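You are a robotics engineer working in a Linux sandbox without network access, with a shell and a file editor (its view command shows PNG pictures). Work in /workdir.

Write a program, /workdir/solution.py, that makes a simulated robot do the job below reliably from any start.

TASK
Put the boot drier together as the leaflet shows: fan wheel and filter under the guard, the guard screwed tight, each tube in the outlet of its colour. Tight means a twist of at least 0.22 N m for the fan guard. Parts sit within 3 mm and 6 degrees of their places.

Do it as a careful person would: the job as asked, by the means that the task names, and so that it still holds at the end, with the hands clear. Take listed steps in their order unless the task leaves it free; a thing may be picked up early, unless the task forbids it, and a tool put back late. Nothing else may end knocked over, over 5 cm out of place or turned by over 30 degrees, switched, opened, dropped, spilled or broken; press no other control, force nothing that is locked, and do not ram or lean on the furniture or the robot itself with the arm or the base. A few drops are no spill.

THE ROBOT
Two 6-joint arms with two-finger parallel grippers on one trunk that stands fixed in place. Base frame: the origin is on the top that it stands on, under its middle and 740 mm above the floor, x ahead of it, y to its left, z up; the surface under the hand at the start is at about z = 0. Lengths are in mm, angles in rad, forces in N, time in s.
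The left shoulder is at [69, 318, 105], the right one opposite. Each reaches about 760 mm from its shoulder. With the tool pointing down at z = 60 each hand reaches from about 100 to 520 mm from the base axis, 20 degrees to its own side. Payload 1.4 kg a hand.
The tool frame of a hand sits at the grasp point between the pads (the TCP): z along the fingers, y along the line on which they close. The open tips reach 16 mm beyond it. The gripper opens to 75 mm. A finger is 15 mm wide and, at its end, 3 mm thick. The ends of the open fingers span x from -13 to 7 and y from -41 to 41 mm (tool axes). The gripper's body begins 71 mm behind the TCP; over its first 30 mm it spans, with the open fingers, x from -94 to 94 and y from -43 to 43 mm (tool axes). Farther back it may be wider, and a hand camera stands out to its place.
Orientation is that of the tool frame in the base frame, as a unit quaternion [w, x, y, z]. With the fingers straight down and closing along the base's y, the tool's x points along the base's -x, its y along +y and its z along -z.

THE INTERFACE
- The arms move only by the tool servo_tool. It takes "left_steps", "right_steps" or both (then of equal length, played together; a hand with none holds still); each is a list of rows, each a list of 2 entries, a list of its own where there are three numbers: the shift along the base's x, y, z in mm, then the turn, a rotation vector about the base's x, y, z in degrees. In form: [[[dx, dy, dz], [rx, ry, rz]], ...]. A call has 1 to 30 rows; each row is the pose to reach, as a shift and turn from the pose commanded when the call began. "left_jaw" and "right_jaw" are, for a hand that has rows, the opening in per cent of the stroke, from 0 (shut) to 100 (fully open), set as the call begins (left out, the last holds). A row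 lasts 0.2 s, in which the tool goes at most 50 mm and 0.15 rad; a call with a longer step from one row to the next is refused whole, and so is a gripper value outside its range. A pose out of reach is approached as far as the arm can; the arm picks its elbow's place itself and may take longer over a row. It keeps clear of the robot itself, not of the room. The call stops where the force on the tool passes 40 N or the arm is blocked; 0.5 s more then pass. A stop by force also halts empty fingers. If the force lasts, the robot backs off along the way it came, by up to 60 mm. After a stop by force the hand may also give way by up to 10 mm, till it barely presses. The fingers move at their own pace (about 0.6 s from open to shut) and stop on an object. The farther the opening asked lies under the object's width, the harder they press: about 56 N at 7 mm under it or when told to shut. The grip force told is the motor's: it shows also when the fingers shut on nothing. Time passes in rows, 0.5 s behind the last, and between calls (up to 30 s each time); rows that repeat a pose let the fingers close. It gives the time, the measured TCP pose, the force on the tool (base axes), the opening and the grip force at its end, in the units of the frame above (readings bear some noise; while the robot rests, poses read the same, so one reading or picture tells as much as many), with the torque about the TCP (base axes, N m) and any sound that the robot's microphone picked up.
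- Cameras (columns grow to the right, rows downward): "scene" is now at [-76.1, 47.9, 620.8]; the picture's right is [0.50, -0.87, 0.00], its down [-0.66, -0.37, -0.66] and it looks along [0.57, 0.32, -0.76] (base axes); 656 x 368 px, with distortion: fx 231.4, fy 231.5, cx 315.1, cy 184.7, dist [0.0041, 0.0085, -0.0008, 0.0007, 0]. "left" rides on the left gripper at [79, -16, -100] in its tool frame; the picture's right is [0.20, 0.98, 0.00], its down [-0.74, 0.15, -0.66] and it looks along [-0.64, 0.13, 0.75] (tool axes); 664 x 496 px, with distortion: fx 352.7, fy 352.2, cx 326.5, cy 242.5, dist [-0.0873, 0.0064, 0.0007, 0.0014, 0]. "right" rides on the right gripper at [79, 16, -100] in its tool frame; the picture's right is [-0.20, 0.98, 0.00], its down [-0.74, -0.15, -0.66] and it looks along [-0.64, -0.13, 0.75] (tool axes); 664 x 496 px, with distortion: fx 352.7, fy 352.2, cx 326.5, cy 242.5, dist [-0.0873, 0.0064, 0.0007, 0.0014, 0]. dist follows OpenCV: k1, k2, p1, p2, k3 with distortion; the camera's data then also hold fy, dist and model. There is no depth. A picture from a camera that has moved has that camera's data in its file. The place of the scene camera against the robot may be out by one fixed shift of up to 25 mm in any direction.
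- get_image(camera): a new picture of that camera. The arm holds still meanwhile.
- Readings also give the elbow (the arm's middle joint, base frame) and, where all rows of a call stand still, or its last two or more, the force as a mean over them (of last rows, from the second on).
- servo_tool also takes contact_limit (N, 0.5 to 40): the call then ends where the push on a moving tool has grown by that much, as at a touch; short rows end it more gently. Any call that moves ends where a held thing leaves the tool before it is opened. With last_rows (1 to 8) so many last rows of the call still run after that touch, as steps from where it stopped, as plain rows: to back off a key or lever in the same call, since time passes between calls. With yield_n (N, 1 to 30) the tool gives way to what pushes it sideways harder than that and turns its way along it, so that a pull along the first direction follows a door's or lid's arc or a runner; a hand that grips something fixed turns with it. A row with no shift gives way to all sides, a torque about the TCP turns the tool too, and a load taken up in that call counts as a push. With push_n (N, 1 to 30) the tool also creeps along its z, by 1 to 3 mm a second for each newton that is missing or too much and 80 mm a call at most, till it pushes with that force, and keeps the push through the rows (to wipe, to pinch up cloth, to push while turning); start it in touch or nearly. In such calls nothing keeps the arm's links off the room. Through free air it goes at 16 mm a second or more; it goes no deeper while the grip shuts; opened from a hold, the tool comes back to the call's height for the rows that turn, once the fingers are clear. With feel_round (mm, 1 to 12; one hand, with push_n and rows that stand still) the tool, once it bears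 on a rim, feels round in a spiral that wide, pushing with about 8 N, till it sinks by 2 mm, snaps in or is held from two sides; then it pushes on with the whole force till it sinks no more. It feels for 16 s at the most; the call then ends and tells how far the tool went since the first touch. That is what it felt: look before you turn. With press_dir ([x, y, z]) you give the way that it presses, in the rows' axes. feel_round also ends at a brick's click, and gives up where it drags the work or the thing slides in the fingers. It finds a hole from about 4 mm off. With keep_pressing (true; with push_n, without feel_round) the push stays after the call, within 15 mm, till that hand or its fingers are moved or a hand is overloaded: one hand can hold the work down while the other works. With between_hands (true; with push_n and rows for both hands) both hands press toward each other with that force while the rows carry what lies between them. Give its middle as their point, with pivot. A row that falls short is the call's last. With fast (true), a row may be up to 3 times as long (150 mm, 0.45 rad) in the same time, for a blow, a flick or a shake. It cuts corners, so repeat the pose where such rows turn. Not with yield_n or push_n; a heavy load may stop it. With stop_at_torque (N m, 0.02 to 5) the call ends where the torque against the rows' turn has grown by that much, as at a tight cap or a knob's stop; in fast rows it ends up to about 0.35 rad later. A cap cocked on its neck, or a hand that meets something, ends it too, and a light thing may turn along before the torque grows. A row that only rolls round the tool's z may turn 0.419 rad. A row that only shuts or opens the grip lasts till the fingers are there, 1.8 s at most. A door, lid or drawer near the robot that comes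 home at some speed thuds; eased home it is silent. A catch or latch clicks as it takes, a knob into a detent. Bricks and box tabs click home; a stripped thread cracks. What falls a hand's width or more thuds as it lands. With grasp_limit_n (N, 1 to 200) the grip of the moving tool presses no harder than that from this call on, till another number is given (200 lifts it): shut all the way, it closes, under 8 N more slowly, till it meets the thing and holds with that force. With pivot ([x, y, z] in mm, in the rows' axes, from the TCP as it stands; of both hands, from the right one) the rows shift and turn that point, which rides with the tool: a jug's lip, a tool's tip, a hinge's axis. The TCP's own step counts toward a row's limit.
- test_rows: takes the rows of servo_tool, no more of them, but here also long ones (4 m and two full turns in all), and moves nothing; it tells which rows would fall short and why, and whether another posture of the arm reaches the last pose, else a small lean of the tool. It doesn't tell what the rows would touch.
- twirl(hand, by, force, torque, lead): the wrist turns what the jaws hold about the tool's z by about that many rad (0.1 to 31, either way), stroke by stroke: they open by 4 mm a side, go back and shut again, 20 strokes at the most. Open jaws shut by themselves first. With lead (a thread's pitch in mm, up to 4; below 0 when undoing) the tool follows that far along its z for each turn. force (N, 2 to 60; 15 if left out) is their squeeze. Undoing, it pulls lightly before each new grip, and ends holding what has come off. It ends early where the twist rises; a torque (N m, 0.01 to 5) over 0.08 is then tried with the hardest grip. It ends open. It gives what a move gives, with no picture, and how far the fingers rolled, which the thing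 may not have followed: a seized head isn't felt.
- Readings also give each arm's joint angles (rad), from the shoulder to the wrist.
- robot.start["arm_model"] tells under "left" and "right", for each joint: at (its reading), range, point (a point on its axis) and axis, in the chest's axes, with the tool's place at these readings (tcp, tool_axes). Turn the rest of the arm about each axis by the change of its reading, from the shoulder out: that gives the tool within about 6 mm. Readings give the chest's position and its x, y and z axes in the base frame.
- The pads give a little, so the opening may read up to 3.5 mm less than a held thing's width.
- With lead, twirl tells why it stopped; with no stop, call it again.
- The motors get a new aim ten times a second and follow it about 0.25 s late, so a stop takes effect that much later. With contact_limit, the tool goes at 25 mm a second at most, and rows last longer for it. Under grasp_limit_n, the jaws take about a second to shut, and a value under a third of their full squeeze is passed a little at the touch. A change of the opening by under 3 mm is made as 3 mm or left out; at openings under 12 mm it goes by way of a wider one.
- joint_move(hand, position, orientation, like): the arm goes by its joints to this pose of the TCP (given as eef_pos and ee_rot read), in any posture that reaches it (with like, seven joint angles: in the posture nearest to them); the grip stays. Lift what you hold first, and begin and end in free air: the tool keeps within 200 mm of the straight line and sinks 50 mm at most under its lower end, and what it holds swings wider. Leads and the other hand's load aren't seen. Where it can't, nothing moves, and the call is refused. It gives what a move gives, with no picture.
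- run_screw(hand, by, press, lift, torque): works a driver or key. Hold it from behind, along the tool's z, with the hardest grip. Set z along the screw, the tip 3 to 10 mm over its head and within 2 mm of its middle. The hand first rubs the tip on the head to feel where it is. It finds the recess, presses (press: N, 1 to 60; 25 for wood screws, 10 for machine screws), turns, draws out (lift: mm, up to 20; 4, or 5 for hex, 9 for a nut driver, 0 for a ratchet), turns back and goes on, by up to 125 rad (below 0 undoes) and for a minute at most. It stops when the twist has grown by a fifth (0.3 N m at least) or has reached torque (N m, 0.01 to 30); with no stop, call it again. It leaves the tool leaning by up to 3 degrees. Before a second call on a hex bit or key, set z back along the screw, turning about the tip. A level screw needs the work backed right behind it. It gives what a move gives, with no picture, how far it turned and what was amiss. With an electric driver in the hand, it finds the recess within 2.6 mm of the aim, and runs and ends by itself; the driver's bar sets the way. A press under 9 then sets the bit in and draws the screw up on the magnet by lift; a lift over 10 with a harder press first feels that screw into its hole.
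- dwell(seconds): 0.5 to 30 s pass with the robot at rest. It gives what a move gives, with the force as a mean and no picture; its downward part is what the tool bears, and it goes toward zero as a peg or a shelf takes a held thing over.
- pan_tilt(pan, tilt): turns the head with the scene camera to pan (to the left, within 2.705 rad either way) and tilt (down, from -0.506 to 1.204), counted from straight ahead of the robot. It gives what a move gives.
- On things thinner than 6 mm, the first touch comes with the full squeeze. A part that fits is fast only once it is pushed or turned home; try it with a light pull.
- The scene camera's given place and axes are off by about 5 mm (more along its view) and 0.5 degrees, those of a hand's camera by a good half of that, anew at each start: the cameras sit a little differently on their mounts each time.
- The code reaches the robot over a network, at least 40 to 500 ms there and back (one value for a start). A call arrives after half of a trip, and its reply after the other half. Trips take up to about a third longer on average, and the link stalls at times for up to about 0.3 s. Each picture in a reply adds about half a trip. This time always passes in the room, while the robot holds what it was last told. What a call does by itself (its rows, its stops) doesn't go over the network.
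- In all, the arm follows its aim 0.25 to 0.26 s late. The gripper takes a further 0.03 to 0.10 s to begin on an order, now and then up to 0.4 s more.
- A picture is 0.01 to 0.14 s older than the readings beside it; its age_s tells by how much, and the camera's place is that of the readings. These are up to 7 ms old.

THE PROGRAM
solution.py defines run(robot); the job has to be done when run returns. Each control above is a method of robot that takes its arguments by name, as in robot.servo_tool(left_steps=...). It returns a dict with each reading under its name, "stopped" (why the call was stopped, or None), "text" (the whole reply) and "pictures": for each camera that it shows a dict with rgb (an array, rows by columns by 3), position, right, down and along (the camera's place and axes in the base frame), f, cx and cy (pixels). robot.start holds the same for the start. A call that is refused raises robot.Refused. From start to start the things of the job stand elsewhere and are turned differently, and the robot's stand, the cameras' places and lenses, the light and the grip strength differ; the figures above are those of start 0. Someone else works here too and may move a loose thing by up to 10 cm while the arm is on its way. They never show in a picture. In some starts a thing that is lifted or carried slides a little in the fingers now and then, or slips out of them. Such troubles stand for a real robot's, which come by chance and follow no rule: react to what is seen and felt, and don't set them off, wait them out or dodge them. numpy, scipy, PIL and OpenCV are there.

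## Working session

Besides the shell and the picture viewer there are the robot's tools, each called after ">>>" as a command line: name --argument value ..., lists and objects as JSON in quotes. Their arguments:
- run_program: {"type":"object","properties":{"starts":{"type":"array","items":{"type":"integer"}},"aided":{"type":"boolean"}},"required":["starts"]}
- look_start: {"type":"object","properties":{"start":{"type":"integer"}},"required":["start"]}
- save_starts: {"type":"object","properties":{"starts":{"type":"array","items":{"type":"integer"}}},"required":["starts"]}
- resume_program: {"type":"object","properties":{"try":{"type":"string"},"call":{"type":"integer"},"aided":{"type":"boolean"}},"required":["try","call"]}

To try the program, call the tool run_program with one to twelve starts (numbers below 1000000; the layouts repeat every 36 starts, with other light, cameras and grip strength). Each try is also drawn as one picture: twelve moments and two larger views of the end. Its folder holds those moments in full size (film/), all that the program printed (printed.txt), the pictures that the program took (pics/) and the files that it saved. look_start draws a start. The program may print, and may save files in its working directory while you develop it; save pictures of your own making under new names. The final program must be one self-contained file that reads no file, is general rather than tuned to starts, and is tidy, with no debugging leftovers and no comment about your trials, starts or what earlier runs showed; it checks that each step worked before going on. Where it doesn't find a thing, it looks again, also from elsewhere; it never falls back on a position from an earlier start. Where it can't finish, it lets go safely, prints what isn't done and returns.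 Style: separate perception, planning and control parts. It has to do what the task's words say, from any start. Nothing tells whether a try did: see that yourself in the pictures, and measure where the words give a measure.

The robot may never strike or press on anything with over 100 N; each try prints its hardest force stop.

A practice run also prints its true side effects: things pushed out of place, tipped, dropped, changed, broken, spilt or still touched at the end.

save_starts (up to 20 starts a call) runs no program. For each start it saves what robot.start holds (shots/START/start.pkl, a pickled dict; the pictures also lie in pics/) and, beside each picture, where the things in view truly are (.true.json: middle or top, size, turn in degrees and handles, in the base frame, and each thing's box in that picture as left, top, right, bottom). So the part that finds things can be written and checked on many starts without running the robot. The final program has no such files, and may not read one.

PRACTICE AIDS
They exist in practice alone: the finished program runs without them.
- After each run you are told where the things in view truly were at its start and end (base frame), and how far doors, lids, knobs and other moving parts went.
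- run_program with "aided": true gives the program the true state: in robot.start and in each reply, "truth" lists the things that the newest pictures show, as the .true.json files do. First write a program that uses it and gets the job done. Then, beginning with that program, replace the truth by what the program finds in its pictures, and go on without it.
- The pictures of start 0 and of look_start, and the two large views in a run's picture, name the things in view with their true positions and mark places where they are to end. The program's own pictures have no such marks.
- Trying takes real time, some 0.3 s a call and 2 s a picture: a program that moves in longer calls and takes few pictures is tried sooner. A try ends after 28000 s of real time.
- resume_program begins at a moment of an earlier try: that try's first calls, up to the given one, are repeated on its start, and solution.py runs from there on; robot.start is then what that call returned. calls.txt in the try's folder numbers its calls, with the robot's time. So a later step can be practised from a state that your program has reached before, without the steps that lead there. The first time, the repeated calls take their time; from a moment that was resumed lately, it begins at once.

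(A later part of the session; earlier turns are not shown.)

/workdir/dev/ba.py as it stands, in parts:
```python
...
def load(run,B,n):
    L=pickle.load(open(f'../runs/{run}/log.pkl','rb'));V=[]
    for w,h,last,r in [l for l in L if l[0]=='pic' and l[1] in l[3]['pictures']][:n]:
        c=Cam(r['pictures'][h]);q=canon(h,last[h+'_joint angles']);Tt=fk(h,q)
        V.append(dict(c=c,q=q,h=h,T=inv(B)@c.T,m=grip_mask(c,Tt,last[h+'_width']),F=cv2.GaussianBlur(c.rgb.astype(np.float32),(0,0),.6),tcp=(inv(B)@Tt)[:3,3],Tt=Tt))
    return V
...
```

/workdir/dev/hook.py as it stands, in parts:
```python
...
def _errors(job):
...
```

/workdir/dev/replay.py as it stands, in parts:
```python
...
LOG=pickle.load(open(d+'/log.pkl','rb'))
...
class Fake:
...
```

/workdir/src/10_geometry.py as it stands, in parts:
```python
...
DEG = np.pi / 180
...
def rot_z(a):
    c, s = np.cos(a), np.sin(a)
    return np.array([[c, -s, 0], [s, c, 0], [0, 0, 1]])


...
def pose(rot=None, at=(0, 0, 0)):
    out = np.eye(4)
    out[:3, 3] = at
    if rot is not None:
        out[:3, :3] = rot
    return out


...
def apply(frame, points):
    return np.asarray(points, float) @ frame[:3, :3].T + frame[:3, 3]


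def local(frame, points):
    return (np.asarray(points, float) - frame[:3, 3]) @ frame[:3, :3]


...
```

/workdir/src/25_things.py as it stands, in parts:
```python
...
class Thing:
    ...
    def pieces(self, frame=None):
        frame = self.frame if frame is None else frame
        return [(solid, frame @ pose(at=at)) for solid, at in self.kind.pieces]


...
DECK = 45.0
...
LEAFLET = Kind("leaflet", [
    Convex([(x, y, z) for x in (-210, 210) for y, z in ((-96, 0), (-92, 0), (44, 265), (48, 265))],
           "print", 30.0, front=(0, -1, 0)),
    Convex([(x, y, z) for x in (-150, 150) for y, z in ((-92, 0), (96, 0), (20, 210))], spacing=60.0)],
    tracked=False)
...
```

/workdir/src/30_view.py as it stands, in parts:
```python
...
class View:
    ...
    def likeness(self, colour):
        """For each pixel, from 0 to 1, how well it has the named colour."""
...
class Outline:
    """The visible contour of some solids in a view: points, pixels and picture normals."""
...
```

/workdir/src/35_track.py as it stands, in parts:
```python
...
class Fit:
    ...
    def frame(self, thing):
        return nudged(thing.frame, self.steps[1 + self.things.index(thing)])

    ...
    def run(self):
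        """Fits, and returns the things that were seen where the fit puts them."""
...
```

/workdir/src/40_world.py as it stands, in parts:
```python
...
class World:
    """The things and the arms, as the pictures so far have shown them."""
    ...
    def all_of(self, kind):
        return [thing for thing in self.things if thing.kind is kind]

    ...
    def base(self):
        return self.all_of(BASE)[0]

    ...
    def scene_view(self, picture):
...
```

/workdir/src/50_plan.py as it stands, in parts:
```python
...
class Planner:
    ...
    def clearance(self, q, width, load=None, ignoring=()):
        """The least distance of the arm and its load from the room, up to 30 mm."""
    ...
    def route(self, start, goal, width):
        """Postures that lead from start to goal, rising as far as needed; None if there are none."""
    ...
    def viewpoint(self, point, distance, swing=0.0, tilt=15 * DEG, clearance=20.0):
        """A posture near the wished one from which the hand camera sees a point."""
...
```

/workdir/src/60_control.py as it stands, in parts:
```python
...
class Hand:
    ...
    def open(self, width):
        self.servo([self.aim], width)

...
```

```bash
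cd /workdir && cat src/70_job.py dev/hook.py dev/sum.sh dev/replay.py dev/dbg.py dev/ed.py dev/pic.py
```

```text
# ======================================================================================
# The job
# ======================================================================================


class Assembly:
    ALOFT = (-0.25, 1.3, 1.3, 0, 0)
    TIGHT = 0.55  # N m, with room for the friction in the reading

    def __init__(self, robot):
        self.robot, start = robot, robot.start
        arms = {}
        for hand in HANDS:
            tool = pose(np.array(start["arm_model"][hand]["tool_axes"]).T, start[hand + "_eef_pos"])
            arms[hand] = ArmModel(hand, inverse(tool) @ View(start["pictures"][hand]).told)
        self.hands = {hand: Hand(robot, arms[hand]) for hand in HANDS}
        self.world = World(arms, {hand: self.hands[hand].q for hand in HANDS})
        self.hand = self.planner = None
        self.parts, self.seats = [], []

    # ---- looking

    def picture(self, camera):
        return self.robot.get_image(camera=camera)["pictures"][camera]

    def view(self):
        return self.world.hand_view(self.picture(self.hand.name), self.hand.name, self.hand.width)

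    def look(self):
        """Takes a picture with the hand camera; returns the things that are where they should be."""
        view = self.view()
        if self.world.load and not self.world.measure_load(view, self.hand.name):
            raise Mishap(f"the {self.world.load.thing.kind.name} is not in the fingers as it should be")
        return self.world.observe(view, self.hand.name)

    def go(self, q, width=None):
        route = None if q is None else self.planner.route(self.hand.q, q, max(width or 0, self.hand.width))
        if route is None:
            raise Mishap("the arm finds no free way")
        self.hand.follow(route, width)

    def glide(self, tool, pace=15.0):
        """Goes straight through free air, as near to a tool pose as the arm can."""
        q = self.planner.posture_near(tool)
        if q is not None:
            self.hand.steer(forward(self.hand.name, q), pace)

    def overview(self, toward, earlier=()):
        """A scene view without the arm, from pictures with it swung high to either side of a point."""
        hand, world, views = self.hand, self.world, list(earlier)
        swings = bearing(hand.name, toward) + np.array([-45, 45]) * DEG
        for swing in sorted(swings, key=lambda angle: abs(angle - hand.q[0])):
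            q = np.r_[swing, self.ALOFT]
            if self.planner.clearance(q, 75.0) > 20:
                self.go(q, 75.0)
            world.postures[hand.name] = hand.q
            views.insert(0, world.scene_view(self.picture("scene")))
        return merged(views)

    def get_bearings(self):
        world = self.world
        first = world.scene_view(self.robot.start["pictures"]["scene"])
        finds = Pattern(BASE).search(first, turned(pose()), np.zeros(2), 900)
        middle = finds[0][1][:3, 3] if finds else first.on_level(first.centre, 0)[0]
        name = min(HANDS, key=lambda hand: length(middle - arm_foot(hand)))
        self.hand, self.planner = self.hands[name], Planner(world, name)
        earlier = world.scene_view(self.robot.start["pictures"]["scene"])
        self.glide(shifted(self.hand.tool, 220 * UP), 25)
        world.survey(self.overview(middle, [earlier]))
        arm, views = self.hand.arm, []
        for along, distance, swing, tilt in ((0, 290, 0, 15), (-60, 260, 35, 15), (60, 260, -35, 15),
                                             (0, 230, 0, 35), (90, 190, 25, 5), (-90, 190, -25, 5)):
            point = apply(world.base.frame, (along, -20, DECK))
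            self.go(self.planner.viewpoint(point, distance, swing * DEG, tilt * DEG))
            picture = self.picture(name)
            views.append(View(picture))
            if len(views) in (1, 3):
                arm.mount = find_camera_mount(views, arm.told_mount, self.hand.width)
            world.observe(world.hand_view(picture, name, self.hand.width), name)
            if world.unfound():
                world.survey(world.scene_view(self.picture("scene")))
        self.parts = [thing for thing in world.things if thing.kind.grips]
        note("  bearings", _errors(self))  # DEV

    def find(self, part):
        """Looks for a part that is not where it was, first there and then round about."""
        world, last = self.world, part.middle * [1, 1, 0]
        world.forget(part)
        spots = [last] + [last + 170 * way for way in compass(np.arange(6) * np.pi / 3)]
        for spot in spots:
            q = self.planner.viewpoint(spot, 270, tilt=5 * DEG)
            if q is None:
                continue
            self.go(q, 75.0)
            for _, frame in world.sightings(self.view(), part, 600)[:1]:
                self.go(self.planner.viewpoint(Thing(part.kind, frame).middle, 190, tilt=5 * DEG))
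                if world.seek(self.view(), part):
                    return
        raise Mishap(f"the {part.kind.name} is nowhere to be seen")

    # ---- handling

    def fetch(self, seat):
        """Takes up a part for the seat."""
        world = self.world
        parts = [part for part in self.parts
                 if part.kind is seat.kind and all(part is not other.part for other in self.seats)]
        for part in parts:
            if part in world.things and part not in world.seen_closely:
                self.go(self.planner.viewpoint(part.middle, 220), 75.0)
                self.look()
            if part not in world.things or part not in world.seen_closely:
                self.find(part)
        grasps = [grasp for grasp in (self.planner.grasp(part, seat) for part in parts) if grasp]
        if not grasps:
            raise Mishap(f"the hand cannot get at the {seat.kind.name}")
        grasp = min(grasps, key=lambda grasp: grasp.cost)
        note("==", seat.kind.name, "cost", grasp.cost, "tilt", 180 - lean(grasp.in_part) / DEG, "h", grasp.in_part[2, 3])  # DEV
        self.pick(grasp)

    def grip(self, grasp):
        """Shuts the fingers on a part; returns how they hold it."""
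        part, hand, world = grasp.part, self.hand, self.world
        self.go(self.planner.posture_near(backed_off(grasp.tool, 40)), opening_for(grasp.width))
        world.jolt(part, 1.5)
        if part not in self.look():
            world.seen_closely.discard(part)
            raise Mishap(f"the {part.kind.name} is not where it was")
        self.glide(backed_off(grasp.tool, 28))
        hand.slide(grasp.tool, contact_limit=20)
        self.look()
        hand.settle(grasp.tool, (1.0, 1.2, 1.3))
        hand.shut(40)
        if abs(hand.width - grasp.width + 1.5) > 4:
            world.seen_closely.discard(part)
            raise Mishap(f"the fingers missed the {part.kind.name}")
        return Load(part, squared_up(inverse(hand.tool) @ part.frame), grasp.width)

    def pick(self, grasp):
        self.world.load, lift = self.grip(grasp), free_lift(grasp.part)
        self.world.forget(grasp.part)
        self.hand.slide(shifted(self.hand.tool, UP * lift), pace=6)
        self.look()

    def depth(self, seat):
        """Where the load's foot is, from its home."""
        return seat.offset(apply(self.hand.tool, self.world.load.foot))

    def line_up(self, seat):
        """Brings the load over its seat; returns how it is to go in."""
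        hand, load = self.hand, self.world.load
        entry = self.planner.entry(seat, load)
        if entry is None:
            raise Mishap(f"the hand cannot bring the {seat.kind.name} to its place")
        self.go(self.planner.posture_near(entry.above(entry.HOVER)))
        for _ in range(3):
            before = entry.above(4)
            if seat.host not in self.look():
                raise Mishap(f"the {seat.host.kind.name} is not where it was")
            hand.settle(entry.above(4), (2.0, 1.0, 2.0) if entry.cant else (0.7, 0.7, 1.5), load.foot)
            if length(difference(entry.above(4), before)[:3]) < 2.5:
                break
        note("  entry", entry.cant / DEG, entry.way @ hand.tool[:3, :3], self.depth(seat))  # DEV
        return entry

    def insert(self, seat):
        hand, foot = self.hand, self.world.load.foot
        entry = self.line_up(seat)
        hand.bear(entry.sweep(), foot)
        note("  swept", self.depth(seat), _true(self, seat))  # DEV
        if self.depth(seat)[2] > seat.mouth - seat.home - 2.2:
            hand.stir(5)
            note("  stirred", self.depth(seat), _true(self, seat))  # DEV
        if self.depth(seat)[2] > max(seat.mouth - seat.home - 2.2, 5.0):
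            raise Mishap(f"the {seat.kind.name} stays on the rim")
        for force in (7, 12):
            hand.bear(entry.press(seat.home + self.depth(seat)[2], force), foot)
            note("  pressed", self.depth(seat), _true(self, seat))  # DEV
            if self.depth(seat)[2] < 2.5:
                return
            hand.stir(3)
            note("  stirred", self.depth(seat), _true(self, seat))  # DEV

    def let_go(self, part):
        """Opens the fingers and draws them back from a part."""
        hand = self.hand
        hand.open(hand.width + (6 if part.kind is WHEEL else 15))
        self.glide(shifted(hand.tool, 20 * UP) if part.kind is WHEEL else backed_off(hand.tool, 30), 8)

    def inspect(self, part):
        """Looks at a part from one side after another till a picture shows it."""
        for swing in (0, 45, -45):
            self.go(self.planner.viewpoint(part.middle, 185, swing * DEG, 5 * DEG, 12), 75.0)
            if part in self.look():
                return True
        self.world.seen_closely.discard(part)
        return False

    def leave(self, seat):
        """Leaves the load in its seat, and checks that it sits there."""
        world, part = self.world, self.world.load.thing
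        world.load, part.frame, part.carrier = None, seat.frame(seat.home), seat.host
        world.jolt(seat.host, 1.5)
        world.enter_on(part, [0.8, 0.8, 2.0, 2 * DEG, 2 * DEG, 0])
        self.let_go(part)
        seen = self.inspect(part)
        note("  placed", seen, seat.offset(part.foot), lean(part.frame) / DEG, _true(self, seat))  # DEV
        if not (seen and seat.holds(part)):
            raise Mishap(f"the {seat.kind.name} does not sit in its place")
        seat.part = part

    def tighten(self, seat):
        """Turns the guard a little at a time, with new grips between, till the twist stays up."""
        hand, guard = self.hand, seat.part
        grasp = self.planner.grasp(guard, seat)
        if grasp is None:
            raise Mishap("the hand cannot get at the fan guard")
        foot = self.grip(grasp).foot
        axis = pose(at=guard.foot)
        hold = pose(turn_between(guard.axis, UP)) @ inverse(axis) @ grasp.tool
        last, first = self.planner.turning_range(axis, hold)
        angle = wound = 0.0

        def rows(angles, force):
            sunk = shifted(axis, -UP * min(wound * THREAD_LEAD, 6.0))
            return [(sunk @ pose(rot_z(a)) @ hold, -force * UP) for a in angles]

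        note("  range", last, first)  # DEV
        twists = [0.0, 0.0]
        while min(twists[-2:]) < self.TIGHT and wound < 28:
            step = 0.025 if twists[-1] > 0.35 else 0.14 if wound > 10 else 0.42
            if angle - step < last:
                hand.steer(hand.read, 6)
                hand.open(75.0)
                hand.bear(rows(np.linspace(angle, first, 30), 0), foot)
                hand.shut(40)
                angle = first
            hand.bear(rows(np.linspace(angle, angle - step, int(step / 0.11) + 2)[1:], 2.5), foot)
            angle, wound = angle - step, wound + step
            twists.append(hand.twist)
        note("  wound", wound, twists[-8:], max(twists[:-8] or [0]), _true(self, seat))  # DEV
        hand.steer(hand.read, 6)
        guard.frame = seat.frame(GUARD_TIGHT)
        self.world.jolt(guard, 8.0)
        self.world.enter_on(guard, [0.3, 0.3, 2.5, DEG, DEG, 0])
        self.let_go(guard)
        seen = self.inspect(guard)
        note("  tightened", seen, seat.offset(guard.foot), lean(guard.frame) / DEG, _true(self, seat))  # DEV
        if min(twists[-2:]) < self.TIGHT:
            raise Mishap("the fan guard does not get tight")

    def recover(self):
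        hand, world = self.hand, self.world
        if world.load and hand.width < world.load.width - 9:
            world.load.thing.frame, world.load = hand.tool @ world.load.in_tool, None
        hand.steer(hand.read, 8)
        if not world.load:
            hand.open(hand.width + 10)
        self.glide(shifted(hand.tool, 25 * UP), 6)
        world.jolt(world.base, 3.0)

    def persist(self, step, seat):
        for _ in range(5):
            try:
                return step(seat)
            except Mishap:
                self.recover()
        raise Mishap("gave up")

    def put_in(self, seat):
        if not self.world.load:
            self.fetch(seat)
        self.insert(seat)
        self.leave(seat)

    def fill(self, seat):
        self.seats.append(seat)
        self.persist(self.put_in, seat)
        if seat.kind is GUARD:
            self.persist(self.tighten, seat)
        return seat.part

    def run(self):
        self.get_bearings()
        base = self.world.base
        self.fill(Seat(WHEEL, base, WELL_AT, WELL_TOP, SHAFT_TOP, DECK, 0))
        self.fill(Seat(FILTER, base, WELL_AT, WELL_TOP, WELL_TOP, WELL_TOP - 4, 3 * DEG))
        self.fill(Seat(GUARD, base, WELL_AT, WELL_TOP + 8, WELL_TOP + 8, GUARD_LOOSE, -3 * DEG))
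        for at in SOCKETS_AT:
            self.fill(Seat(POT, base, at, SOCKET_TOP, SOCKET_TOP, DECK, 8 * DEG))
        tubes = [self.fill(Seat(kind, base, at, OUTLET_TOP, OUTLET_TOP, DECK, 8 * DEG))
                 for kind, places in ((GLOVE_TUBE, GLOVE_OUTLETS_AT), (BOOT_TUBE, BOOT_OUTLETS_AT)) for at in places]
        for tube in tubes:
            top = tube.kind.height
            self.fill(Seat(GLOVE_NOZZLE if tube.kind is GLOVE_TUBE else BOOT_NOZZLE, tube, (0, 0),
                           top, top, top - 16, 8 * DEG, top / 30))


def run(robot):
    Assembly(robot).run()


# ---------------------------------------------------------------- development hook
import pickle as _pickle, traceback as _tb, time as _time
np.set_printoptions(suppress=True, linewidth=200, precision=1)
_NOTES = []
def note(*a):
    _NOTES.append(" ".join(f"{x:.2f}" if isinstance(x, float) else str(x) for x in a))
def _short(t): return "".join(w[:2] for w in t.kind.name.split())
class _Rec:
    def __init__(s, robot): s._r = robot; s.start = robot.start; s.Refused = robot.Refused; s.log = [("start", {}, s._strip(robot.start))]
    def _strip(s, r):
        r = dict(r); r["pictures"] = {c: {k: v for k, v in p.items() if k != "rgb"} for c, p in (r.get("pictures") or {}).items()}; return r
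    def __getattr__(s, name):
        def call(**kw):
            try: r = getattr(s._r, name)(**kw)
            except s.Refused as e:
                s.log.append((name, kw, {"refused": str(e)})); note(len(s.log) - 1, name, "REFUSED", e); raise
            s.log.append((name, kw, s._strip(r))); n = len(s.log) - 1
            if name == "get_image": note(n, "pic", kw["camera"]); return r
            if name == "test_rows": return r
            h = kw.get("hand") or ("left" if "left_steps" in kw else "right")
            rows = kw.get(h + "_steps")
            known = ("t:", "stops so far", "chest", "head pan", "left joints allow", "right joints allow") + tuple(a + b for a in ("left_", "right_") for b in ("eef", "ee_", "contact", "mean f", "torque", "width", "grip_f", "joint", "elbow"))
            extra = " / ".join(l for l in r["text"].split("\n") if l.strip() and not l.startswith(known))
            note(n, name[:5], f"{len(rows)}r {np.array(rows[-1][0])}" if rows else "", {k: (round(v, 2) if isinstance(v, float) else v) for k, v in kw.items() if k not in (h + "_steps", "hand", "press_dir")} or "",
                 "t", r.get("t"), "p", r.get(h + "_eef_pos"), "F", r.get(h + "_contact_force"), "Tz", (r.get(h + "_torque") or [0, 0, 0])[2], "w", r.get(h + "_width"), "g", r.get(h + "_grip_force"), extra[:400])
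            return r
        return call
_observe, _measure, _survey = World.observe, World.measure_load, World.survey
_SHOTS = []
def _o(s, view, hand, *a, **k):
    seen = _observe(s, view, hand, *a, **k); f = view.fit
    note("    cam", f.steps[0, :3], f.steps[0, 3:] / DEG, " ".join(f"{_short(t)}:{f.certainty(t):.1f}" + (f"{f.steps[1 + i, :3]}" if length(f.steps[1 + i, :3]) > 1.5 else "") for i, t in enumerate(f.things)))
    if _KEEP:
        held = s.load.thing.pieces(s.arms[hand].tool(s.postures[hand]) @ s.load.in_tool) if s.load else []
        _SHOTS.append((len(_REC.log) - 1, view, [p for t in s.things for p in t.pieces()] + held))
    return seen
def _m(s, view, hand, *a, **k):
    before = s.load.in_tool; ok = _measure(s, view, hand, *a, **k); d = difference(s.load.in_tool, before)
    note("    held", ok, d[:3], d[3:] / DEG); return ok
def _s(s, view):
    _survey(s, view); note("    unfound", [k.name for k in s.unfound()])
World.observe, World.measure_load, World.survey = _o, _m, _s
def _true(job, seat):
    T = [t for t in _REC.log[-1][2].get("truth", []) if t["name"] == seat.kind.name]
    if not T: return ""
    want = apply(seat.frame(seat.home), UP * seat.kind.height / 2)
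    t = min(T, key=lambda t: length(t["centre"] - want))
    return f"T{np.array(t['centre'] - want)} {t['tilt']}"
def _errors(job):
    T = {(t["name"], tuple(t["centre"])): t for _, _, r in _REC.log for t in r.get("truth", [])}.values()
    out, shift = [], None
    for th in job.world.things:
        c = [t for t in T if t["name"] == th.kind.name]
        if c and not th.carrier:
            t = min(c, key=lambda t: length(t["centre"][:2] - th.foot[:2])); e = th.foot[:2] - t["centre"][:2]
            if shift is None: shift = e; out.append(f"shift{e}")
            a = (np.arctan2(th.frame[1, 0], th.frame[0, 0]) / DEG - t["yaw"] + 180) % 360 - 180
            if length(e - shift) > 5 or th.kind.radius > 50: out.append(f"{_short(th)}{(e - shift).round()}" + (f"{a:.0f}" if th.kind.radius > 50 else ""))
    return " ".join(out)
_init = Mishap.__init__
def _mi(s, *a): _init(s, *a); note("!! MISHAP", *a)
Mishap.__init__ = _mi
_run, _KEEP, _REC = run, False, None
def run(robot):
    global _REC
    _REC = _Rec(robot); t0 = _time.process_time()
    try: _run(_REC)
    except Exception: note(_tb.format_exc()); print(_tb.format_exc().splitlines()[-1][-100:])
    finally:
        note("cpu", _time.process_time() - t0)
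        print("calls", len(_REC.log), "mishaps", dict(__import__("collections").Counter(n[14:60] for n in _NOTES if n.startswith("!!"))))
        if not _KEEP:
            _pickle.dump(_REC.log, open("log.pkl", "wb")); open("notes.txt", "w").write("\n".join(_NOTES) + "\n")
#!/bin/bash
# sum.sh RUN starts... : one line per part
r=$1;shift
for s in "$@"; do echo "#### $s"; grep -E "^(==|  [a-z]|!!|cpu|    unfound \['|[A-Za-z]*Error)" /workdir/runs/${r}_start$s/notes.txt | grep -v "entry\|range" | cut -c1-170 | tr -s ' ' | sed 's/\[ /[/g;s/ T\[[^ ]* [^ ]* \([^]]*\)\]/ T\1/' | awk '/^==/{printf "\n"} {printf "%s;",$0}'; echo; done
"""replay.py RUN [calls to draw...]: re-runs a try's program (or, with 'new', the current one) on its recorded replies."""
import sys,glob,pickle,cv2,numpy as np
d=glob.glob(f'/workdir/runs/{sys.argv[1]}*')[0];args=sys.argv[2:]
src=open('/workdir/solution.py' if 'new' in args else d+'/solution.py').read()
want=[int(a) for a in args if a.isdigit()]
exec(compile(src,'solution.py','exec'));_KEEP=True
LOG=pickle.load(open(d+'/log.pkl','rb'))
PICS={c:sorted(glob.glob(f'{d}/pics/*_{c}.png'),key=lambda f:int(f.split('/')[-1].split('_')[0])) for c in('left','right','scene')}
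class Over(BaseException): pass
class Fake:
    class Refused(Exception): pass
    def __init__(s): s.n=0;s.start=s.fill(0)
    def fill(s,n):
        r=dict(LOG[n][2])
        if 'refused' in r: raise s.Refused(r['refused'])
        r['pictures']={c:dict(p,rgb=cv2.imread(PICS[c].pop(0))[...,::-1].copy()) for c,p in r['pictures'].items()};return r
    def __getattr__(s,name):
        def call(**kw):
            s.n+=1
            _SHOTS[:]=[x for x in _SHOTS if x[0] in want]
            if s.n>=len(LOG) or (want and s.n>max(want)): raise Over
            if LOG[s.n][0]!=name: print('diverged at',s.n,name,LOG[s.n][0]);raise Over
            return s.fill(s.n)
        return call
_ai=Assembly.__init__
def _a(s,r):
    global A;A=s;_ai(s,r)
Assembly.__init__=_a
try: run(Fake())
except Over: pass
if 'notes' in args: print('\n'.join(n[:250] for n in _NOTES[-14:]))
ims=[]
for n,v,pcs in _SHOTS:
    if n in want:
        k=1.25;im=cv2.resize((255*(v.rgb/255.)**.65).astype(np.uint8),None,fx=k,fy=k,interpolation=cv2.INTER_CUBIC)
        for u in (Outline(v,v.frame,pcs,pcs).pixels+.5)*k-.5: cv2.circle(im,tuple(np.round(u*8).astype(int).tolist()),5,(255,0,255),-1,cv2.LINE_AA,3)
        im=im[::-1,::-1][100:,60:-60].copy();cv2.putText(im,str(n),(5,25),0,.8,(0,255,0),2);ims.append(im)
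if ims:
    c=min(len(ims),2 if len(ims)<5 else 3)
    while len(ims)%c: ims.append(ims[0]*0)
    cv2.imwrite('/workdir/pics/a.png',np.vstack([np.hstack(ims[i:i+c]) for i in range(0,len(ims),c)])[...,::-1])
if 'zoom' in args:
    ims=[]
    for n,v,pcs in _SHOTS:
        if n in want:
            c=v.project(apply(v.frame@inverse(A.hand.arm.mount),(0,0,20)));S=640;k=S/190;M=np.array([[k,0,S/2-k*c[0]],[0,k,S/2-k*c[1]]])
            im=cv2.warpAffine((255*(v.rgb/255.)**.65).astype(np.uint8),M,(S,S),flags=cv2.INTER_CUBIC)
            for u in Outline(v,v.frame,pcs,pcs).pixels@M[:,:2].T+M[:,2]: cv2.circle(im,tuple(np.round(u*8).astype(int).tolist()),9,(0,255,255),-1,cv2.LINE_AA,3)
            im=im[::-1,::-1].copy();cv2.putText(im,str(n),(5,25),0,.8,(0,255,0),2);ims.append(im)
    c=min(3,len(ims))
    while len(ims)%c: ims.append(ims[0]*0)
    cv2.imwrite('/workdir/pics/a.png',np.vstack([np.hstack(ims[i:i+c]) for i in range(0,len(ims),c)])[...,::-1])
"""dbg.py RUN CALL: pickles nothing; replays to CALL and traces the Fit there."""
import sys
run_,call=sys.argv[1],int(sys.argv[2])
s=open('/workdir/dev/replay.py').read()
pre,post=s.split('try: run(Fake())')
exec(pre)
_sv,_sl=Fit._solve,Fit._slide
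def sv(f,b):
    _sv(f,b)
    if len(_REC.log)-1==call: print('  solve cam',f.steps[0,:3],f.steps[0,3:]/DEG,_short(f.things[0]),f.steps[1,:3],round(f.steps[1,5]/DEG,1))
def sl(f,t,p):
    r=_sl(f,t,p)
    if len(_REC.log)-1==call: print('slide',_short(t),p[0][0].colour,round(r[0],2),None if r[1] is None else (r[2]-f.view.project(r[1]),r[2]))
    return r
Fit._solve,Fit._slide=sv,sl
exec('try: run(Fake())'+post)
def sub(f,a,b,n=1):
    f='/workdir/'+f
    s=open(f).read(); assert a in s,(f,a); open(f,'w').write(s.replace(a,b,n))
def between(f,a,b,new):
    f='/workdir/'+f
    s=open(f).read();i=s.index(a);j=s.index(b,i) if b else len(s);open(f,'w').write(s[:i]+new+s[j:])
"""pic.py RUN:call ... : raw pictures side by side (hand pictures turned by 180)."""
import sys,glob,pickle,cv2,numpy as np
def path(run,n):
    d=glob.glob(f'/workdir/runs/{run}')[0];L=pickle.load(open(d+'/log.pkl','rb'));c=L[n][1]['camera']
    k=sum(c in r.get('pictures',{}) for _,_,r in L[:n])
    return sorted(glob.glob(f'{d}/pics/*_{c}.png'),key=lambda f:int(f.split('/')[-1].split('_')[0]))[k]
if __name__=='__main__':
    ims=[]
    for a in sys.argv[1:]:
        if '_' in a: run=a;continue
        im=cv2.imread(path(run,int(a)));c=np.zeros((496,664,3),np.uint8)
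        if im.shape[0]>400: im=im[::-1,::-1]
        c[:im.shape[0],:im.shape[1]]=im[:496,:664];c=cv2.resize(c,None,fx=.75,fy=.75,interpolation=cv2.INTER_AREA);cv2.putText(c,f'{run}:{a}',(4,14),0,.5,(0,255,0),1);ims.append(c)
    n=min(3,len(ims)) if len(ims)!=4 else 2
    while len(ims)%n: ims.append(ims[0]*0)
    cv2.imwrite('/workdir/pics/a.png',np.vstack([np.hstack(ims[i:i+n]) for i in range(0,len(ims),n)]))
```

```bash
cd /workdir && cat runs/020_start34/notes.txt | cut -c1-220 | tail -30; cat dev/cal3.py dev/cal.py; cat dev/plan_t.py; cat dev/lib.py
```

```text
1 servo 9r [ -0.  -0. 220.]  t 2.90 p [160.1, -541.4, 337.8] F [-1.1, 0.1, -5.3] Tz 0.01 w 75.00 g 0.00 
2 servo 11r [26.  -5.3 -4.8] {'right_jaw': 100.0} t 5.90 p [184.7, -547.5, 333.6] F [1.6, 0.8, 2.2] Tz -0.04 w 75.00 g 0.20 
3 pic scene
4 servo 16r [122.3 372.8   0.3] {'right_jaw': 100.0} t 9.80 p [308.6, -176.5, 334.2] F [-1.4, -0.4, -2.5] Tz 0.01 w 75.00 g 0.10 
5 pic scene
    unfound []
!! MISHAP the arm finds no free way
Traceback (most recent call last):
  File "solution.py", line 2085, in run
    try: _run(_REC)
         ~~~~^^^^^^
  File "solution.py", line 2016, in run
    Assembly(robot).run()
    ~~~~~~~~~~~~~~~~~~~^^
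  File "solution.py", line 2000, in run
    self.get_bearings()
    ~~~~~~~~~~~~~~~~~^^
  File "solution.py", line 1790, in get_bearings
    self.go(self.planner.viewpoint(point, distance, swing * DEG, tilt * DEG))
    ~~~~~~~^^^^^^^^^^^^^^^^^^^^^^^^^^^^^^^^^^^^^^^^^^^^^^^^^^^^^^^^^^^^^^^^^^
  File "solution.py", line 1755, in go
    raise Mishap("the arm finds no free way")
<run_path>.Mishap: the arm finds no free way

cpu 2.54
from lib import *
np.set_printoptions(precision=1)
SP=np.r_[np.full(6,5*DEG),np.array([1e-6,.3,.3,1.5,1.5,1e-6])*DEG,np.repeat([1.5,.3*DEG],3),np.repeat([30,1*DEG],3)]
fs=sorted(glob.glob('cal_*.pkl'));W=330;H=140;im=np.full((H*len(fs),W*4,3),255,np.uint8)
for i,f in enumerate(fs):
    h,m,out=pickle.load(open(f,'rb'));arm=ArmModel(h,m);L=pickle.load(open(f'../runs/{f[4:-4]}/log.pkl','rb'))
    def res(x): return np.array([difference(o[2],arm.tool(o[1],np.r_[x*SP,np.zeros(6)])@m) for o in out])
    J=[arm.camera_slopes(o[1])[:,:6] for o in out]
    CC=[o[3]+np.diag(np.repeat([.3,.05*DEG],3)**2)+j@np.diag((np.array([.1,.1,.1,.3,.3,.3])*DEG)**2)@j.T for o,j in zip(out,J)]
    Wt=[np.linalg.inv(np.linalg.cholesky(c)) for c in CC]
    x=least_squares(lambda x:np.r_[np.concatenate([w@r for w,r in zip(Wt,res(x))]),x],np.zeros(24)).x;e=x*SP;r=res(x)
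    dq=np.array([np.diag((np.array([.1,.1,.1,.3,.3,.3])*DEG)**2)@j.T@np.linalg.solve(c,rr) for j,c,rr in zip(J,CC,r)])/DEG
    print(f[4:-4],'off',e[:6]/DEG,'sag',(e[7:11]/DEG).round(2).tolist(),'seat',e[12:15],e[15:18]/DEG,'foot',e[18:21],e[21:]/DEG,'\n     rms',r[:,:3].std(0),'dq sd',dq.std(0).round(2).tolist(),'start err',(arm.tool(solve_joints(h,read_tool(L[0][2],h)),np.r_[e,np.zeros(6)])[:3,3]-L[0][2][h+'_eef_pos']))
    prev=[]
    for o in out:
        qs=[solve_joints(h,read_tool(L[k][2],h)) for k in range(max(0,o[0]-6),o[0]) if L[k][0]=='servo_tool']
        d=np.diff(qs,axis=0);prev.append([([v for v in d[:,j] if abs(v)>.012] or [0])[-1] for j in range(6)])
    T=np.array([o[5] for o in out]);P=np.clip(prev,-.1,.1)
    for c,(xx,j,nm) in enumerate(((T[:,3],3,'tau'),(P[:,3],3,'move'),(T[:,4],4,'tau'),(P[:,4],4,'move'))):
        cv2.rectangle(im,(c*W,i*H),(c*W+W,i*H+H),(0,0,0));cv2.putText(im,f'{f[4:-4]} J{j+1} {nm} {xx.min():.1f}..{xx.max():.1f}',(c*W+2,i*H+11),0,.4,(0,0,0))
        for g in(-.5,0,.5): cv2.line(im,(c*W,int(i*H+H/2-g*H/2)),(c*W+W,int(i*H+H/2-g*H/2)),(210,210,210))
        for a,b,o in zip(xx,dq[:,j],out): cv2.circle(im,(int(c*W+10+(a-xx.min())/np.ptp(xx)*(W-20)),int(i*H+H/2-np.clip(b,-.95,.95)*H/2)),2,(0,0,255) if o[4]<70 else (255,0,0),-1)
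cv2.imwrite('../pics/a.png',im)
from lib import *
import lib;lib.note=lambda *a:None
from pic import path
KS={k.name:k for k in (BASE,FILTER,GUARD,POT,BOOT_TUBE,GLOVE_TUBE,BOOT_NOZZLE,GLOVE_NOZZLE)}
class R: pass
for run in sys.argv[1:]:
    d=f'/workdir/runs/{run}';L=pickle.load(open(d+'/log.pkl','rb'))
    h=[kw['camera'] for nm,kw,r in L if nm=='get_image' and kw['camera']!='scene'][0];st=L[0][2]
    files=sorted(glob.glob(f'{d}/pics/*_{h}.png'),key=lambda f:int(f.split('/')[-1].split('_')[0]))
    ns=[n for n,(nm,kw,r) in enumerate(L) if h in r.get('pictures',{})]
    pics={n:dict(L[n][2]['pictures'][h],rgb=cv2.imread(f)[...,::-1].copy()) for n,f in zip(ns,files)}
    tool=pose(np.array(st['arm_model'][h]['tool_axes']).T,st[h+'_eef_pos']);arm=ArmModel(h,inverse(tool)@View(pics[0]).told)
    arm.mount=find_camera_mount([View(pics[n]) for n in ns[1:4]],arm.told_mount,75.)
    w=World({h:arm},{h:None});out=[];off=np.zeros(6);B=None;good=0
    for n in ns[1:]:
        width=[L[k][2][h+'_width'] for k in range(n) if h+'_width' in L[k][2]][-1]
        v=w.hand_view(pics[n],h,width);q=w.postures[h];things=[];others=[]
        for t in L[n][2].get('truth') or L[n-1][2]['truth']:
            k=KS.get(t['name'])
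            if k is BASE: B=pose(rot_z(t['yaw']*DEG),t['centre'][:2]+[0])
            elif k and t['tilt']<2: things.append(Thing(k,pose(None,t['centre'][:2]+[t['centre'][2]-k.height/2])))
        if B is None: continue
        things=[Thing(BASE,B)]+things;bl=[p for t in things for p in t.pieces()]
        v.frame=forward(h,q+off)@arm.mount
        things=[t for t in things if length(t.middle-v.frame[:3,3])<430 and Outline(v,v.frame,t.pieces(),bl).share>(.15 if t.kind is BASE else .4)]
        if not things or things[0].kind is not BASE: continue
        sp=np.r_[np.repeat([5,1.5*DEG] if good else [15,4*DEG],3),[.01,.01,.01,1e-4,1e-4,1e-4],np.tile([.5,.5,.5,.01,.01,0],len(things)-1)]
        f=Fit(v,things,np.diag(sp**2));seen=f.run()
        if things[0] in seen and f.quality[things[0]][0]>.6:
            q2=solve_joints(h,f.camera@inverse(arm.mount))
            if q2 is None: continue
            off=q2-q;good+=1;C=np.linalg.inv(f.information+np.diag(1/(sp**2+1e-12)))[:6,:6]
            out.append((n,q,f.camera,C,width,arm._gravity_torques(q),off,pics[n].get('age_s')))
    pickle.dump((h,arm.mount,out),open(f'cal_{run}.pkl','wb'));print(run,len(ns),len(out))
from lib import *
class R: pass
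def note(*a): pass
import lib;lib.note=note
for s in eval(sys.argv[1]):
    t0=time.time();r=R();r.start=pickle.load(open(f'../shots/{s}/start.pkl','rb'))
    A=Assembly(r);w=A.world;w.survey(w.scene_view(r.start['pictures']['scene']))
    tr=[t for f in glob.glob(f'../shots/{s}/pics/*.true.json') for t in json.load(open(f))['things']]
    g=[t for t in tr if t['name']=='air filter'][0];sh=np.r_[g['centre'][:2]-w.all_of(FILTER)[0].foot[:2],0]
    for t in w.things:
        t.frame=shifted(t.frame,sh)
        if t.kind is not LEAFLET: w.seen_closely.add(t)
    lf=[(w.all_of(LEAFLET)[0].foot[:2]-t['centre'][:2]).round() for t in tr if t['name']=='leaflet'][:1]
    h=min(HANDS,key=lambda h:length(w.base.foot-arm_foot(h)));P=Planner(w,h);base=w.base
    seats=[Seat(WHEEL, base, WELL_AT, WELL_TOP,SHAFT_TOP, DECK,0),Seat(FILTER, base, WELL_AT, WELL_TOP,WELL_TOP, WELL_TOP - 4,3*DEG),Seat(GUARD, base, WELL_AT, WELL_TOP + 8,WELL_TOP + 8, WELL_TOP - 4,-3*DEG)]+[Seat(POT, base, at, SOCKET_TOP,SOCKET_TOP, DECK,8*DEG) for at in SOCKETS_AT]+[Seat(GLOVE_TUBE, base, at, OUTLET_TOP,OUTLET_TOP, DECK,8*DEG) for at in GLOVE_OUTLETS_AT]+[Seat(BOOT_TUBE, base, at, OUTLET_TOP,OUTLET_TOP, DECK,8*DEG) for at in BOOT_OUTLETS_AT]
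    out=[]
    for seat in seats:
        ps=[p for p in w.all_of(seat.kind) if p not in w.family(base)]
        if not ps: out.append('?');continue
        gs=[g for g in (P.grasp(p,seat) for p in ps) if g]
        if not gs: out.append(seat.kind.name+' NONE');p=ps[0]
        else:
            g=min(gs,key=lambda g:g.cost);p=g.part;pre=P.posture(backed_off(g.tool,40))
            w.things.remove(p);e=P.entry(seat,Load(p,inverse(g.in_part),g.width));w.things.append(p)
            flag=('' if pre is not None and P.clearance(pre,opening_for(g.width))>0 else '!')+('E' if e is None else 'c' if e.cant!=seat.cant else '')
            if g.cost>2.2 or flag: out.append(f"{seat.kind.name[:7]}:{np.arctan2(g.in_part[2,0]*-1,-g.in_part[2,2])/DEG:.0f}/{g.cost:.1f}"+flag)
        p.frame,p.carrier=seat.frame(seat.home),seat.host
        if seat.kind in(GLOVE_TUBE,BOOT_TUBE): seats.append(Seat(GLOVE_NOZZLE if seat.kind is GLOVE_TUBE else BOOT_NOZZLE,p,(0,0),seat.kind.height,seat.kind.height,seat.kind.height-16,8*DEG,3))
    print(s,h[0],f'{time.time()-t0:.0f}s',*lf,' '.join(out))
import glob,pickle,json,time,sys
exec(compile(''.join(open(f).read() for f in sorted(glob.glob('/workdir/src/[1-8]*.py'))),'sol','exec'))
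from scipy.optimize import least_squares
np.set_printoptions(suppress=True,linewidth=170,precision=2)
def show(view,pixels,box=None,S=440,turn=True,gamma=.7):
    if box is None:
        lo,hi=pixels.min(0),pixels.max(0);c=(lo+hi)/2;h=(hi-lo).max()/2+12
    else: c,h=np.array(box[:2]),box[2]
    k=S/(2*h);M=np.array([[k,0,S/2-k*c[0]],[0,k,S/2-k*c[1]]])
    im=cv2.warpAffine(view.rgb,M,(S,S),flags=cv2.INTER_CUBIC);im=(255*(im/255.)**gamma).astype(np.uint8)
    for u in pixels@M[:,:2].T+M[:,2]: cv2.circle(im,tuple(np.round(u*8).astype(int).tolist()),8,(255,0,255),-1,cv2.LINE_AA,3)
    return im[::-1,::-1].copy() if turn else im
def sheet(ims,cols,f='/workdir/pics/a.png'):
    ims=list(ims)
    while len(ims)%cols: ims.append(ims[0]*0)
    cv2.imwrite(f,np.vstack([np.hstack(ims[i:i+cols]) for i in range(0,len(ims),cols)])[...,::-1])
```

```bash
cd /workdir && cat > dev/y34.py <<'E'
import sys
sys.argv=['x','020_start34']
s=open('/workdir/dev/replay.py').read()
exec(s.split("if 'notes' in args")[0])
print(_errors(A))
for t in A.world.things:
    if not t.carrier: print(t.kind.name,t.foot,round(np.arctan2(t.frame[1,0],t.frame[0,0])/DEG))
for t in LOG[0][2]['truth']: print(t['name'],t['centre'],t.get('yaw'),t.get('size'))
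P=A.planner
print(A.hand.name,A.hand.q,P.clearance(A.hand.q,75))
for along, distance, swing, tilt in ((0, 290, 0, 15), (-60, 260, 35, 15), (60, 260, -35, 15),(0, 230, 0, 35), (90, 190, 25, 5), (-90, 190, -25, 5)):
    q=P.viewpoint(apply(A.world.base.frame,(along,-20,DECK)),distance,swing*DEG,tilt*DEG)
    print(q, None if q is None else P.route(A.hand.q,q,75) is not None)
E
python dev/y34.py; ls runs/020_start34 runs/020_start34/pics
```

```text
Mishap: the arm finds no free way
calls 6 mishaps {'arm finds no free way': 1}
shift[-14.  -14.3] blba[0. 0.]-0 le[-93.  23.]-32 tubo[-1.  4.]-1 noho[ 2. -2.]-1 fawh[ 2. -5.]
blower base [ 290.  -375.3    0. ] 135
leaflet [  -1.6 -594.7    0. ] 107
tube board [ 503.9 -644.     0. ] 148
nozzle holder [186.5 -38.1   0. ] 99
fan wheel [ 472.3 -355.     0. ] 33
air filter [ 341. -275.    0.] 4
charcoal pot [ 485.1 -439.     0. ] -12
charcoal pot [ 371.  -183.1    0. ] -69
fan guard [ 444.1 -261.4    0. ] 16
fan wheel [484.0, -336.0, 10.0] 113.0 [43.0, 42.0, 20.0]
air filter [354.0, -259.0, 6.0] 142.0 [52.0, 52.0, 12.0]
charcoal pot [497.0, -424.0, 15.0] 121.0 [24.0, 24.0, 30.0]
charcoal pot [389.0, -168.0, 15.0] 155.0 [24.0, 24.0, 30.0]
glove tube [570.0, -618.0, 45.0] 149.0 [30.0, 29.0, 70.0]
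glove nozzle [244.0, -49.0, 42.0] 100.0 [32.0, 32.0, 71.0]
boot tube [528.0, -686.0, 60.0] 149.0 [30.0, 29.0, 100.0]
boot nozzle [166.0, -63.0, 37.0] 100.0 [48.0, 48.0, 62.0]
boot tube [468.0, -650.0, 60.0] 149.0 [30.0, 29.0, 100.0]
boot nozzle [153.0, 6.0, 37.0] 100.0 [48.0, 48.0, 62.0]
glove tube [510.0, -581.0, 45.0] 149.0 [30.0, 29.0, 70.0]
glove nozzle [232.0, 20.0, 42.0] 100.0 [32.0, 32.0, 71.0]
fan guard [459.0, -245.0, 10.0] 136.0 [60.0, 57.0, 19.0]
leaflet [105.0, -603.0, 133.0] 139.0 [420.0, 193.0, 265.0]
blower base [304.0, -361.0, 35.0] 135.0 [340.0, 120.0, 70.0]
tube board [519.0, -634.0, 11.0] 149.0 [130.0, 140.0, 21.0]
right [ 0.5 -0.3  1.3  1.3 -0.  -0. ] 8.989501477009782
None None
None None
None None
None None
None None
None None
runs/020_start34:
calls.txt
film
film.png
log.pkl
notes.txt
pics
printed.txt
solution.py

runs/020_start34/pics:
000_left.json
000_left.png
000_right.json
000_right.png
000_scene.json
000_scene.png
004_scene.json
004_scene.png
006_scene.json
006_scene.png
```

```bash
cd /workdir && cat >> dev/y34.py <<'E'
pic=dict(LOG[5][2]['pictures']['scene'],rgb=cv2.imread(d+'/pics/006_scene.png')[...,::-1].copy())
v=A.world.scene_view(pic)
im=cv2.resize(v.rgb,None,fx=1.6,fy=1.6)
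pcs=[p for t in A.world.things for p in t.pieces()]
v.covered[:]=0
for u in Outline(v,v.frame,pcs,[]).pixels*1.6: cv2.circle(im,tuple(u.astype(int).tolist()),1,(255,0,255),-1)
cv2.imwrite('/workdir/pics/a.png',im[...,::-1])
print(LOG[0][2].keys())
print(LOG[0][2]['text'][-600:])
E
python dev/y34.py | tail -14
```

```text
left_grip_force: 0.1
left_joint angles: [0.007, 0.449, 0.0, 1.333, 1.393, 1.566, 0.009]
left_elbow: [194.9, 299.1, 343.0]
right_eef_pos: [159.3, -542.2, 119.4]
right_ee_rot: [-0.003, 0.001, 1.0, -0.01]
right_contact_force: [-0.1, 0.5, 0.3]
right_torque: [-0.06, 0.03, 0.01]
right_width: 75.0
right_grip_force: 0.0
right_joint angles: [-1.028, 0.024, 0.0, 1.826, 1.279, 1.585, -1.026]
right_elbow: [73.9, -322.9, 369.0]
chest position: [-0.0, -0.1, 105.1]
chest axes: [[1.0, 0.0, 0.0], [0.0, 1.0, 0.0], [0.0, 0.0, 1.0]]
head pan, tilt: [-0.36, 0.88]
```

View /workdir/pics/a.png

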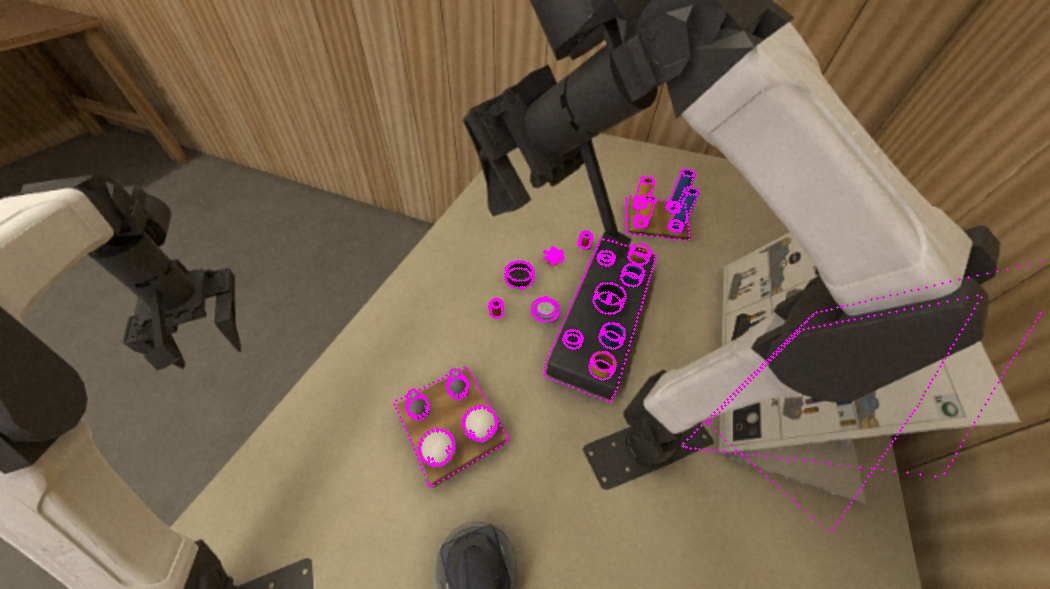

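```bash
cd /workdir && cat > dev/y34.py <<'E'
import sys
runs=sys.argv[1:];ims_=[]
for r_ in runs:
    sys.argv=['x',r_,'6','new']
    s=open('/workdir/dev/replay.py').read()
    pre,post=s.split("if 'notes' in args")[0].split('try: run(Fake())')
    exec(pre)
    _s0=World.survey;VV=[]
    def _s1(w,v): VV.append((v,v.covered.copy()));_s0(w,v)
    World.survey=_s1
    exec('try: run(Fake())'+post)
    print(_errors(A))
    v,cov=VV[0]
    im=v.smooth.astype(np.uint8).copy();im[cov>0]=im[cov>0]//3
    lk=np.dstack([v.likeness('print')*255]*3).astype(np.uint8);lk[cov>0]=(60,0,0)
    v.covered[:]=0
    for u in Outline(v,v.frame,A.world.all_of(LEAFLET)[0].pieces()[:1],[]).pixels: cv2.circle(lk,tuple(u.astype(int).tolist()),1,(255,0,255),-1)
    ims_.append(np.hstack([im,lk]))
cv2.imwrite('/workdir/pics/a.png',np.vstack(ims_)[...,::-1])
E
python dev/y34.py 020_start34 020_start21; cd dev; cat > t.py <<'E'
from lib import *
for s in range(36):
    tr={t['name']:t for f in glob.glob(f'../shots/{s}/pics/*.true.json') for t in json.load(open(f))['things']}
    b,l=tr['blower base'],tr.get('leaflet')
    if l: print(s,local(pose(rot_z(b['yaw']*DEG),b['centre']),l['centre'])[:2].round(),(l['yaw']-b['yaw']+180)%360-180,end=' | ')
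E
python t.py
```

```text
Mishap: the arm finds no free way
calls 6 mishaps {'arm finds no free way': 1}
shift[-14.  -14.3] blba[0. 0.]-0 le[-93.  23.]-32 tubo[-1.  4.]-1 noho[ 2. -2.]-1 fawh[ 2. -5.]
calls 7 mishaps {}
shift[18.5  6. ] blba[0. 0.]-1 le[  8. -18.]-3 tubo[ 7. -9.]-1 noho[-5.  7.]1 fawh[ 9. -9.] chpo[ 8. -1.]Traceback (most recent call last):
  File "/workdir/dev/t.py", line 4, in <module>
    b,l=tr['blower base'],tr.get('leaflet')
        ~~^^^^^^^^^^^^^^^
KeyError: 'blower base'
```

View /workdir/pics/a.png

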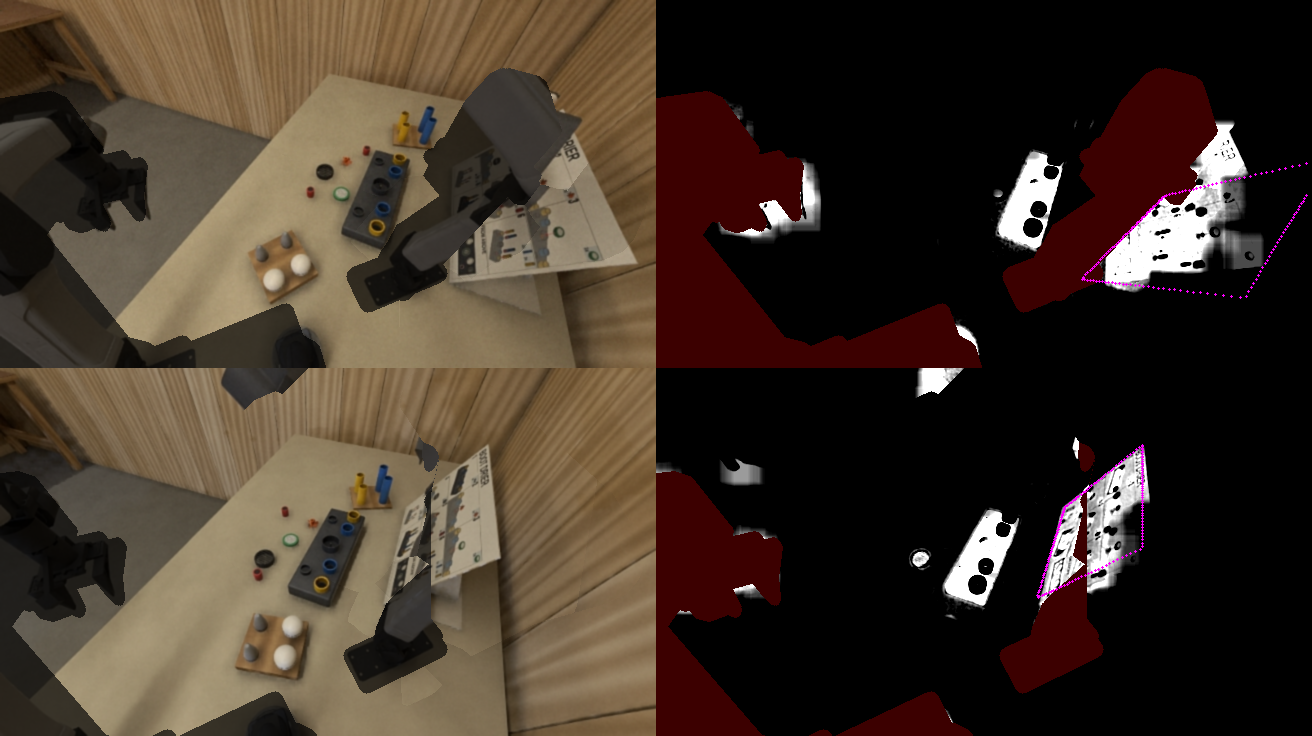

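```bash
cd /workdir/dev; cat > t.py <<'E'
from lib import *
for s in range(36):
    tr={t['name']:t for f in glob.glob(f'../shots/{s}/pics/*.true.json') for t in json.load(open(f))['things']}
    b,l=tr.get('blower base'),tr.get('leaflet')
    if l and b: print(s,local(pose(rot_z(b['yaw']*DEG),b['centre']),l['centre'])[:2].round(),(l['yaw']-b['yaw']+180)%360-180,end=' | ')
E
python t.py
```

```text
6 [ 18. 255.] 5.0 | 8 [134. 287.] -14.0 | 10 [-20. 276.] 6.0 | 18 [ 32. 285.] -20.0 | 20 [ 78. 224.] -4.0 | 21 [-105.  278.] 2.0 | 23 [-115.  231.] 3.0 | 24 [127. 217.] -11.0 | 25 [-54. 333.] 3.0 | 29 [112. 251.] 9.0 | 30 [ 99. 239.] 5.0 | 32 [ 69. 293.] -16.0 | 34 [-30. 312.] 4.0 | 
```

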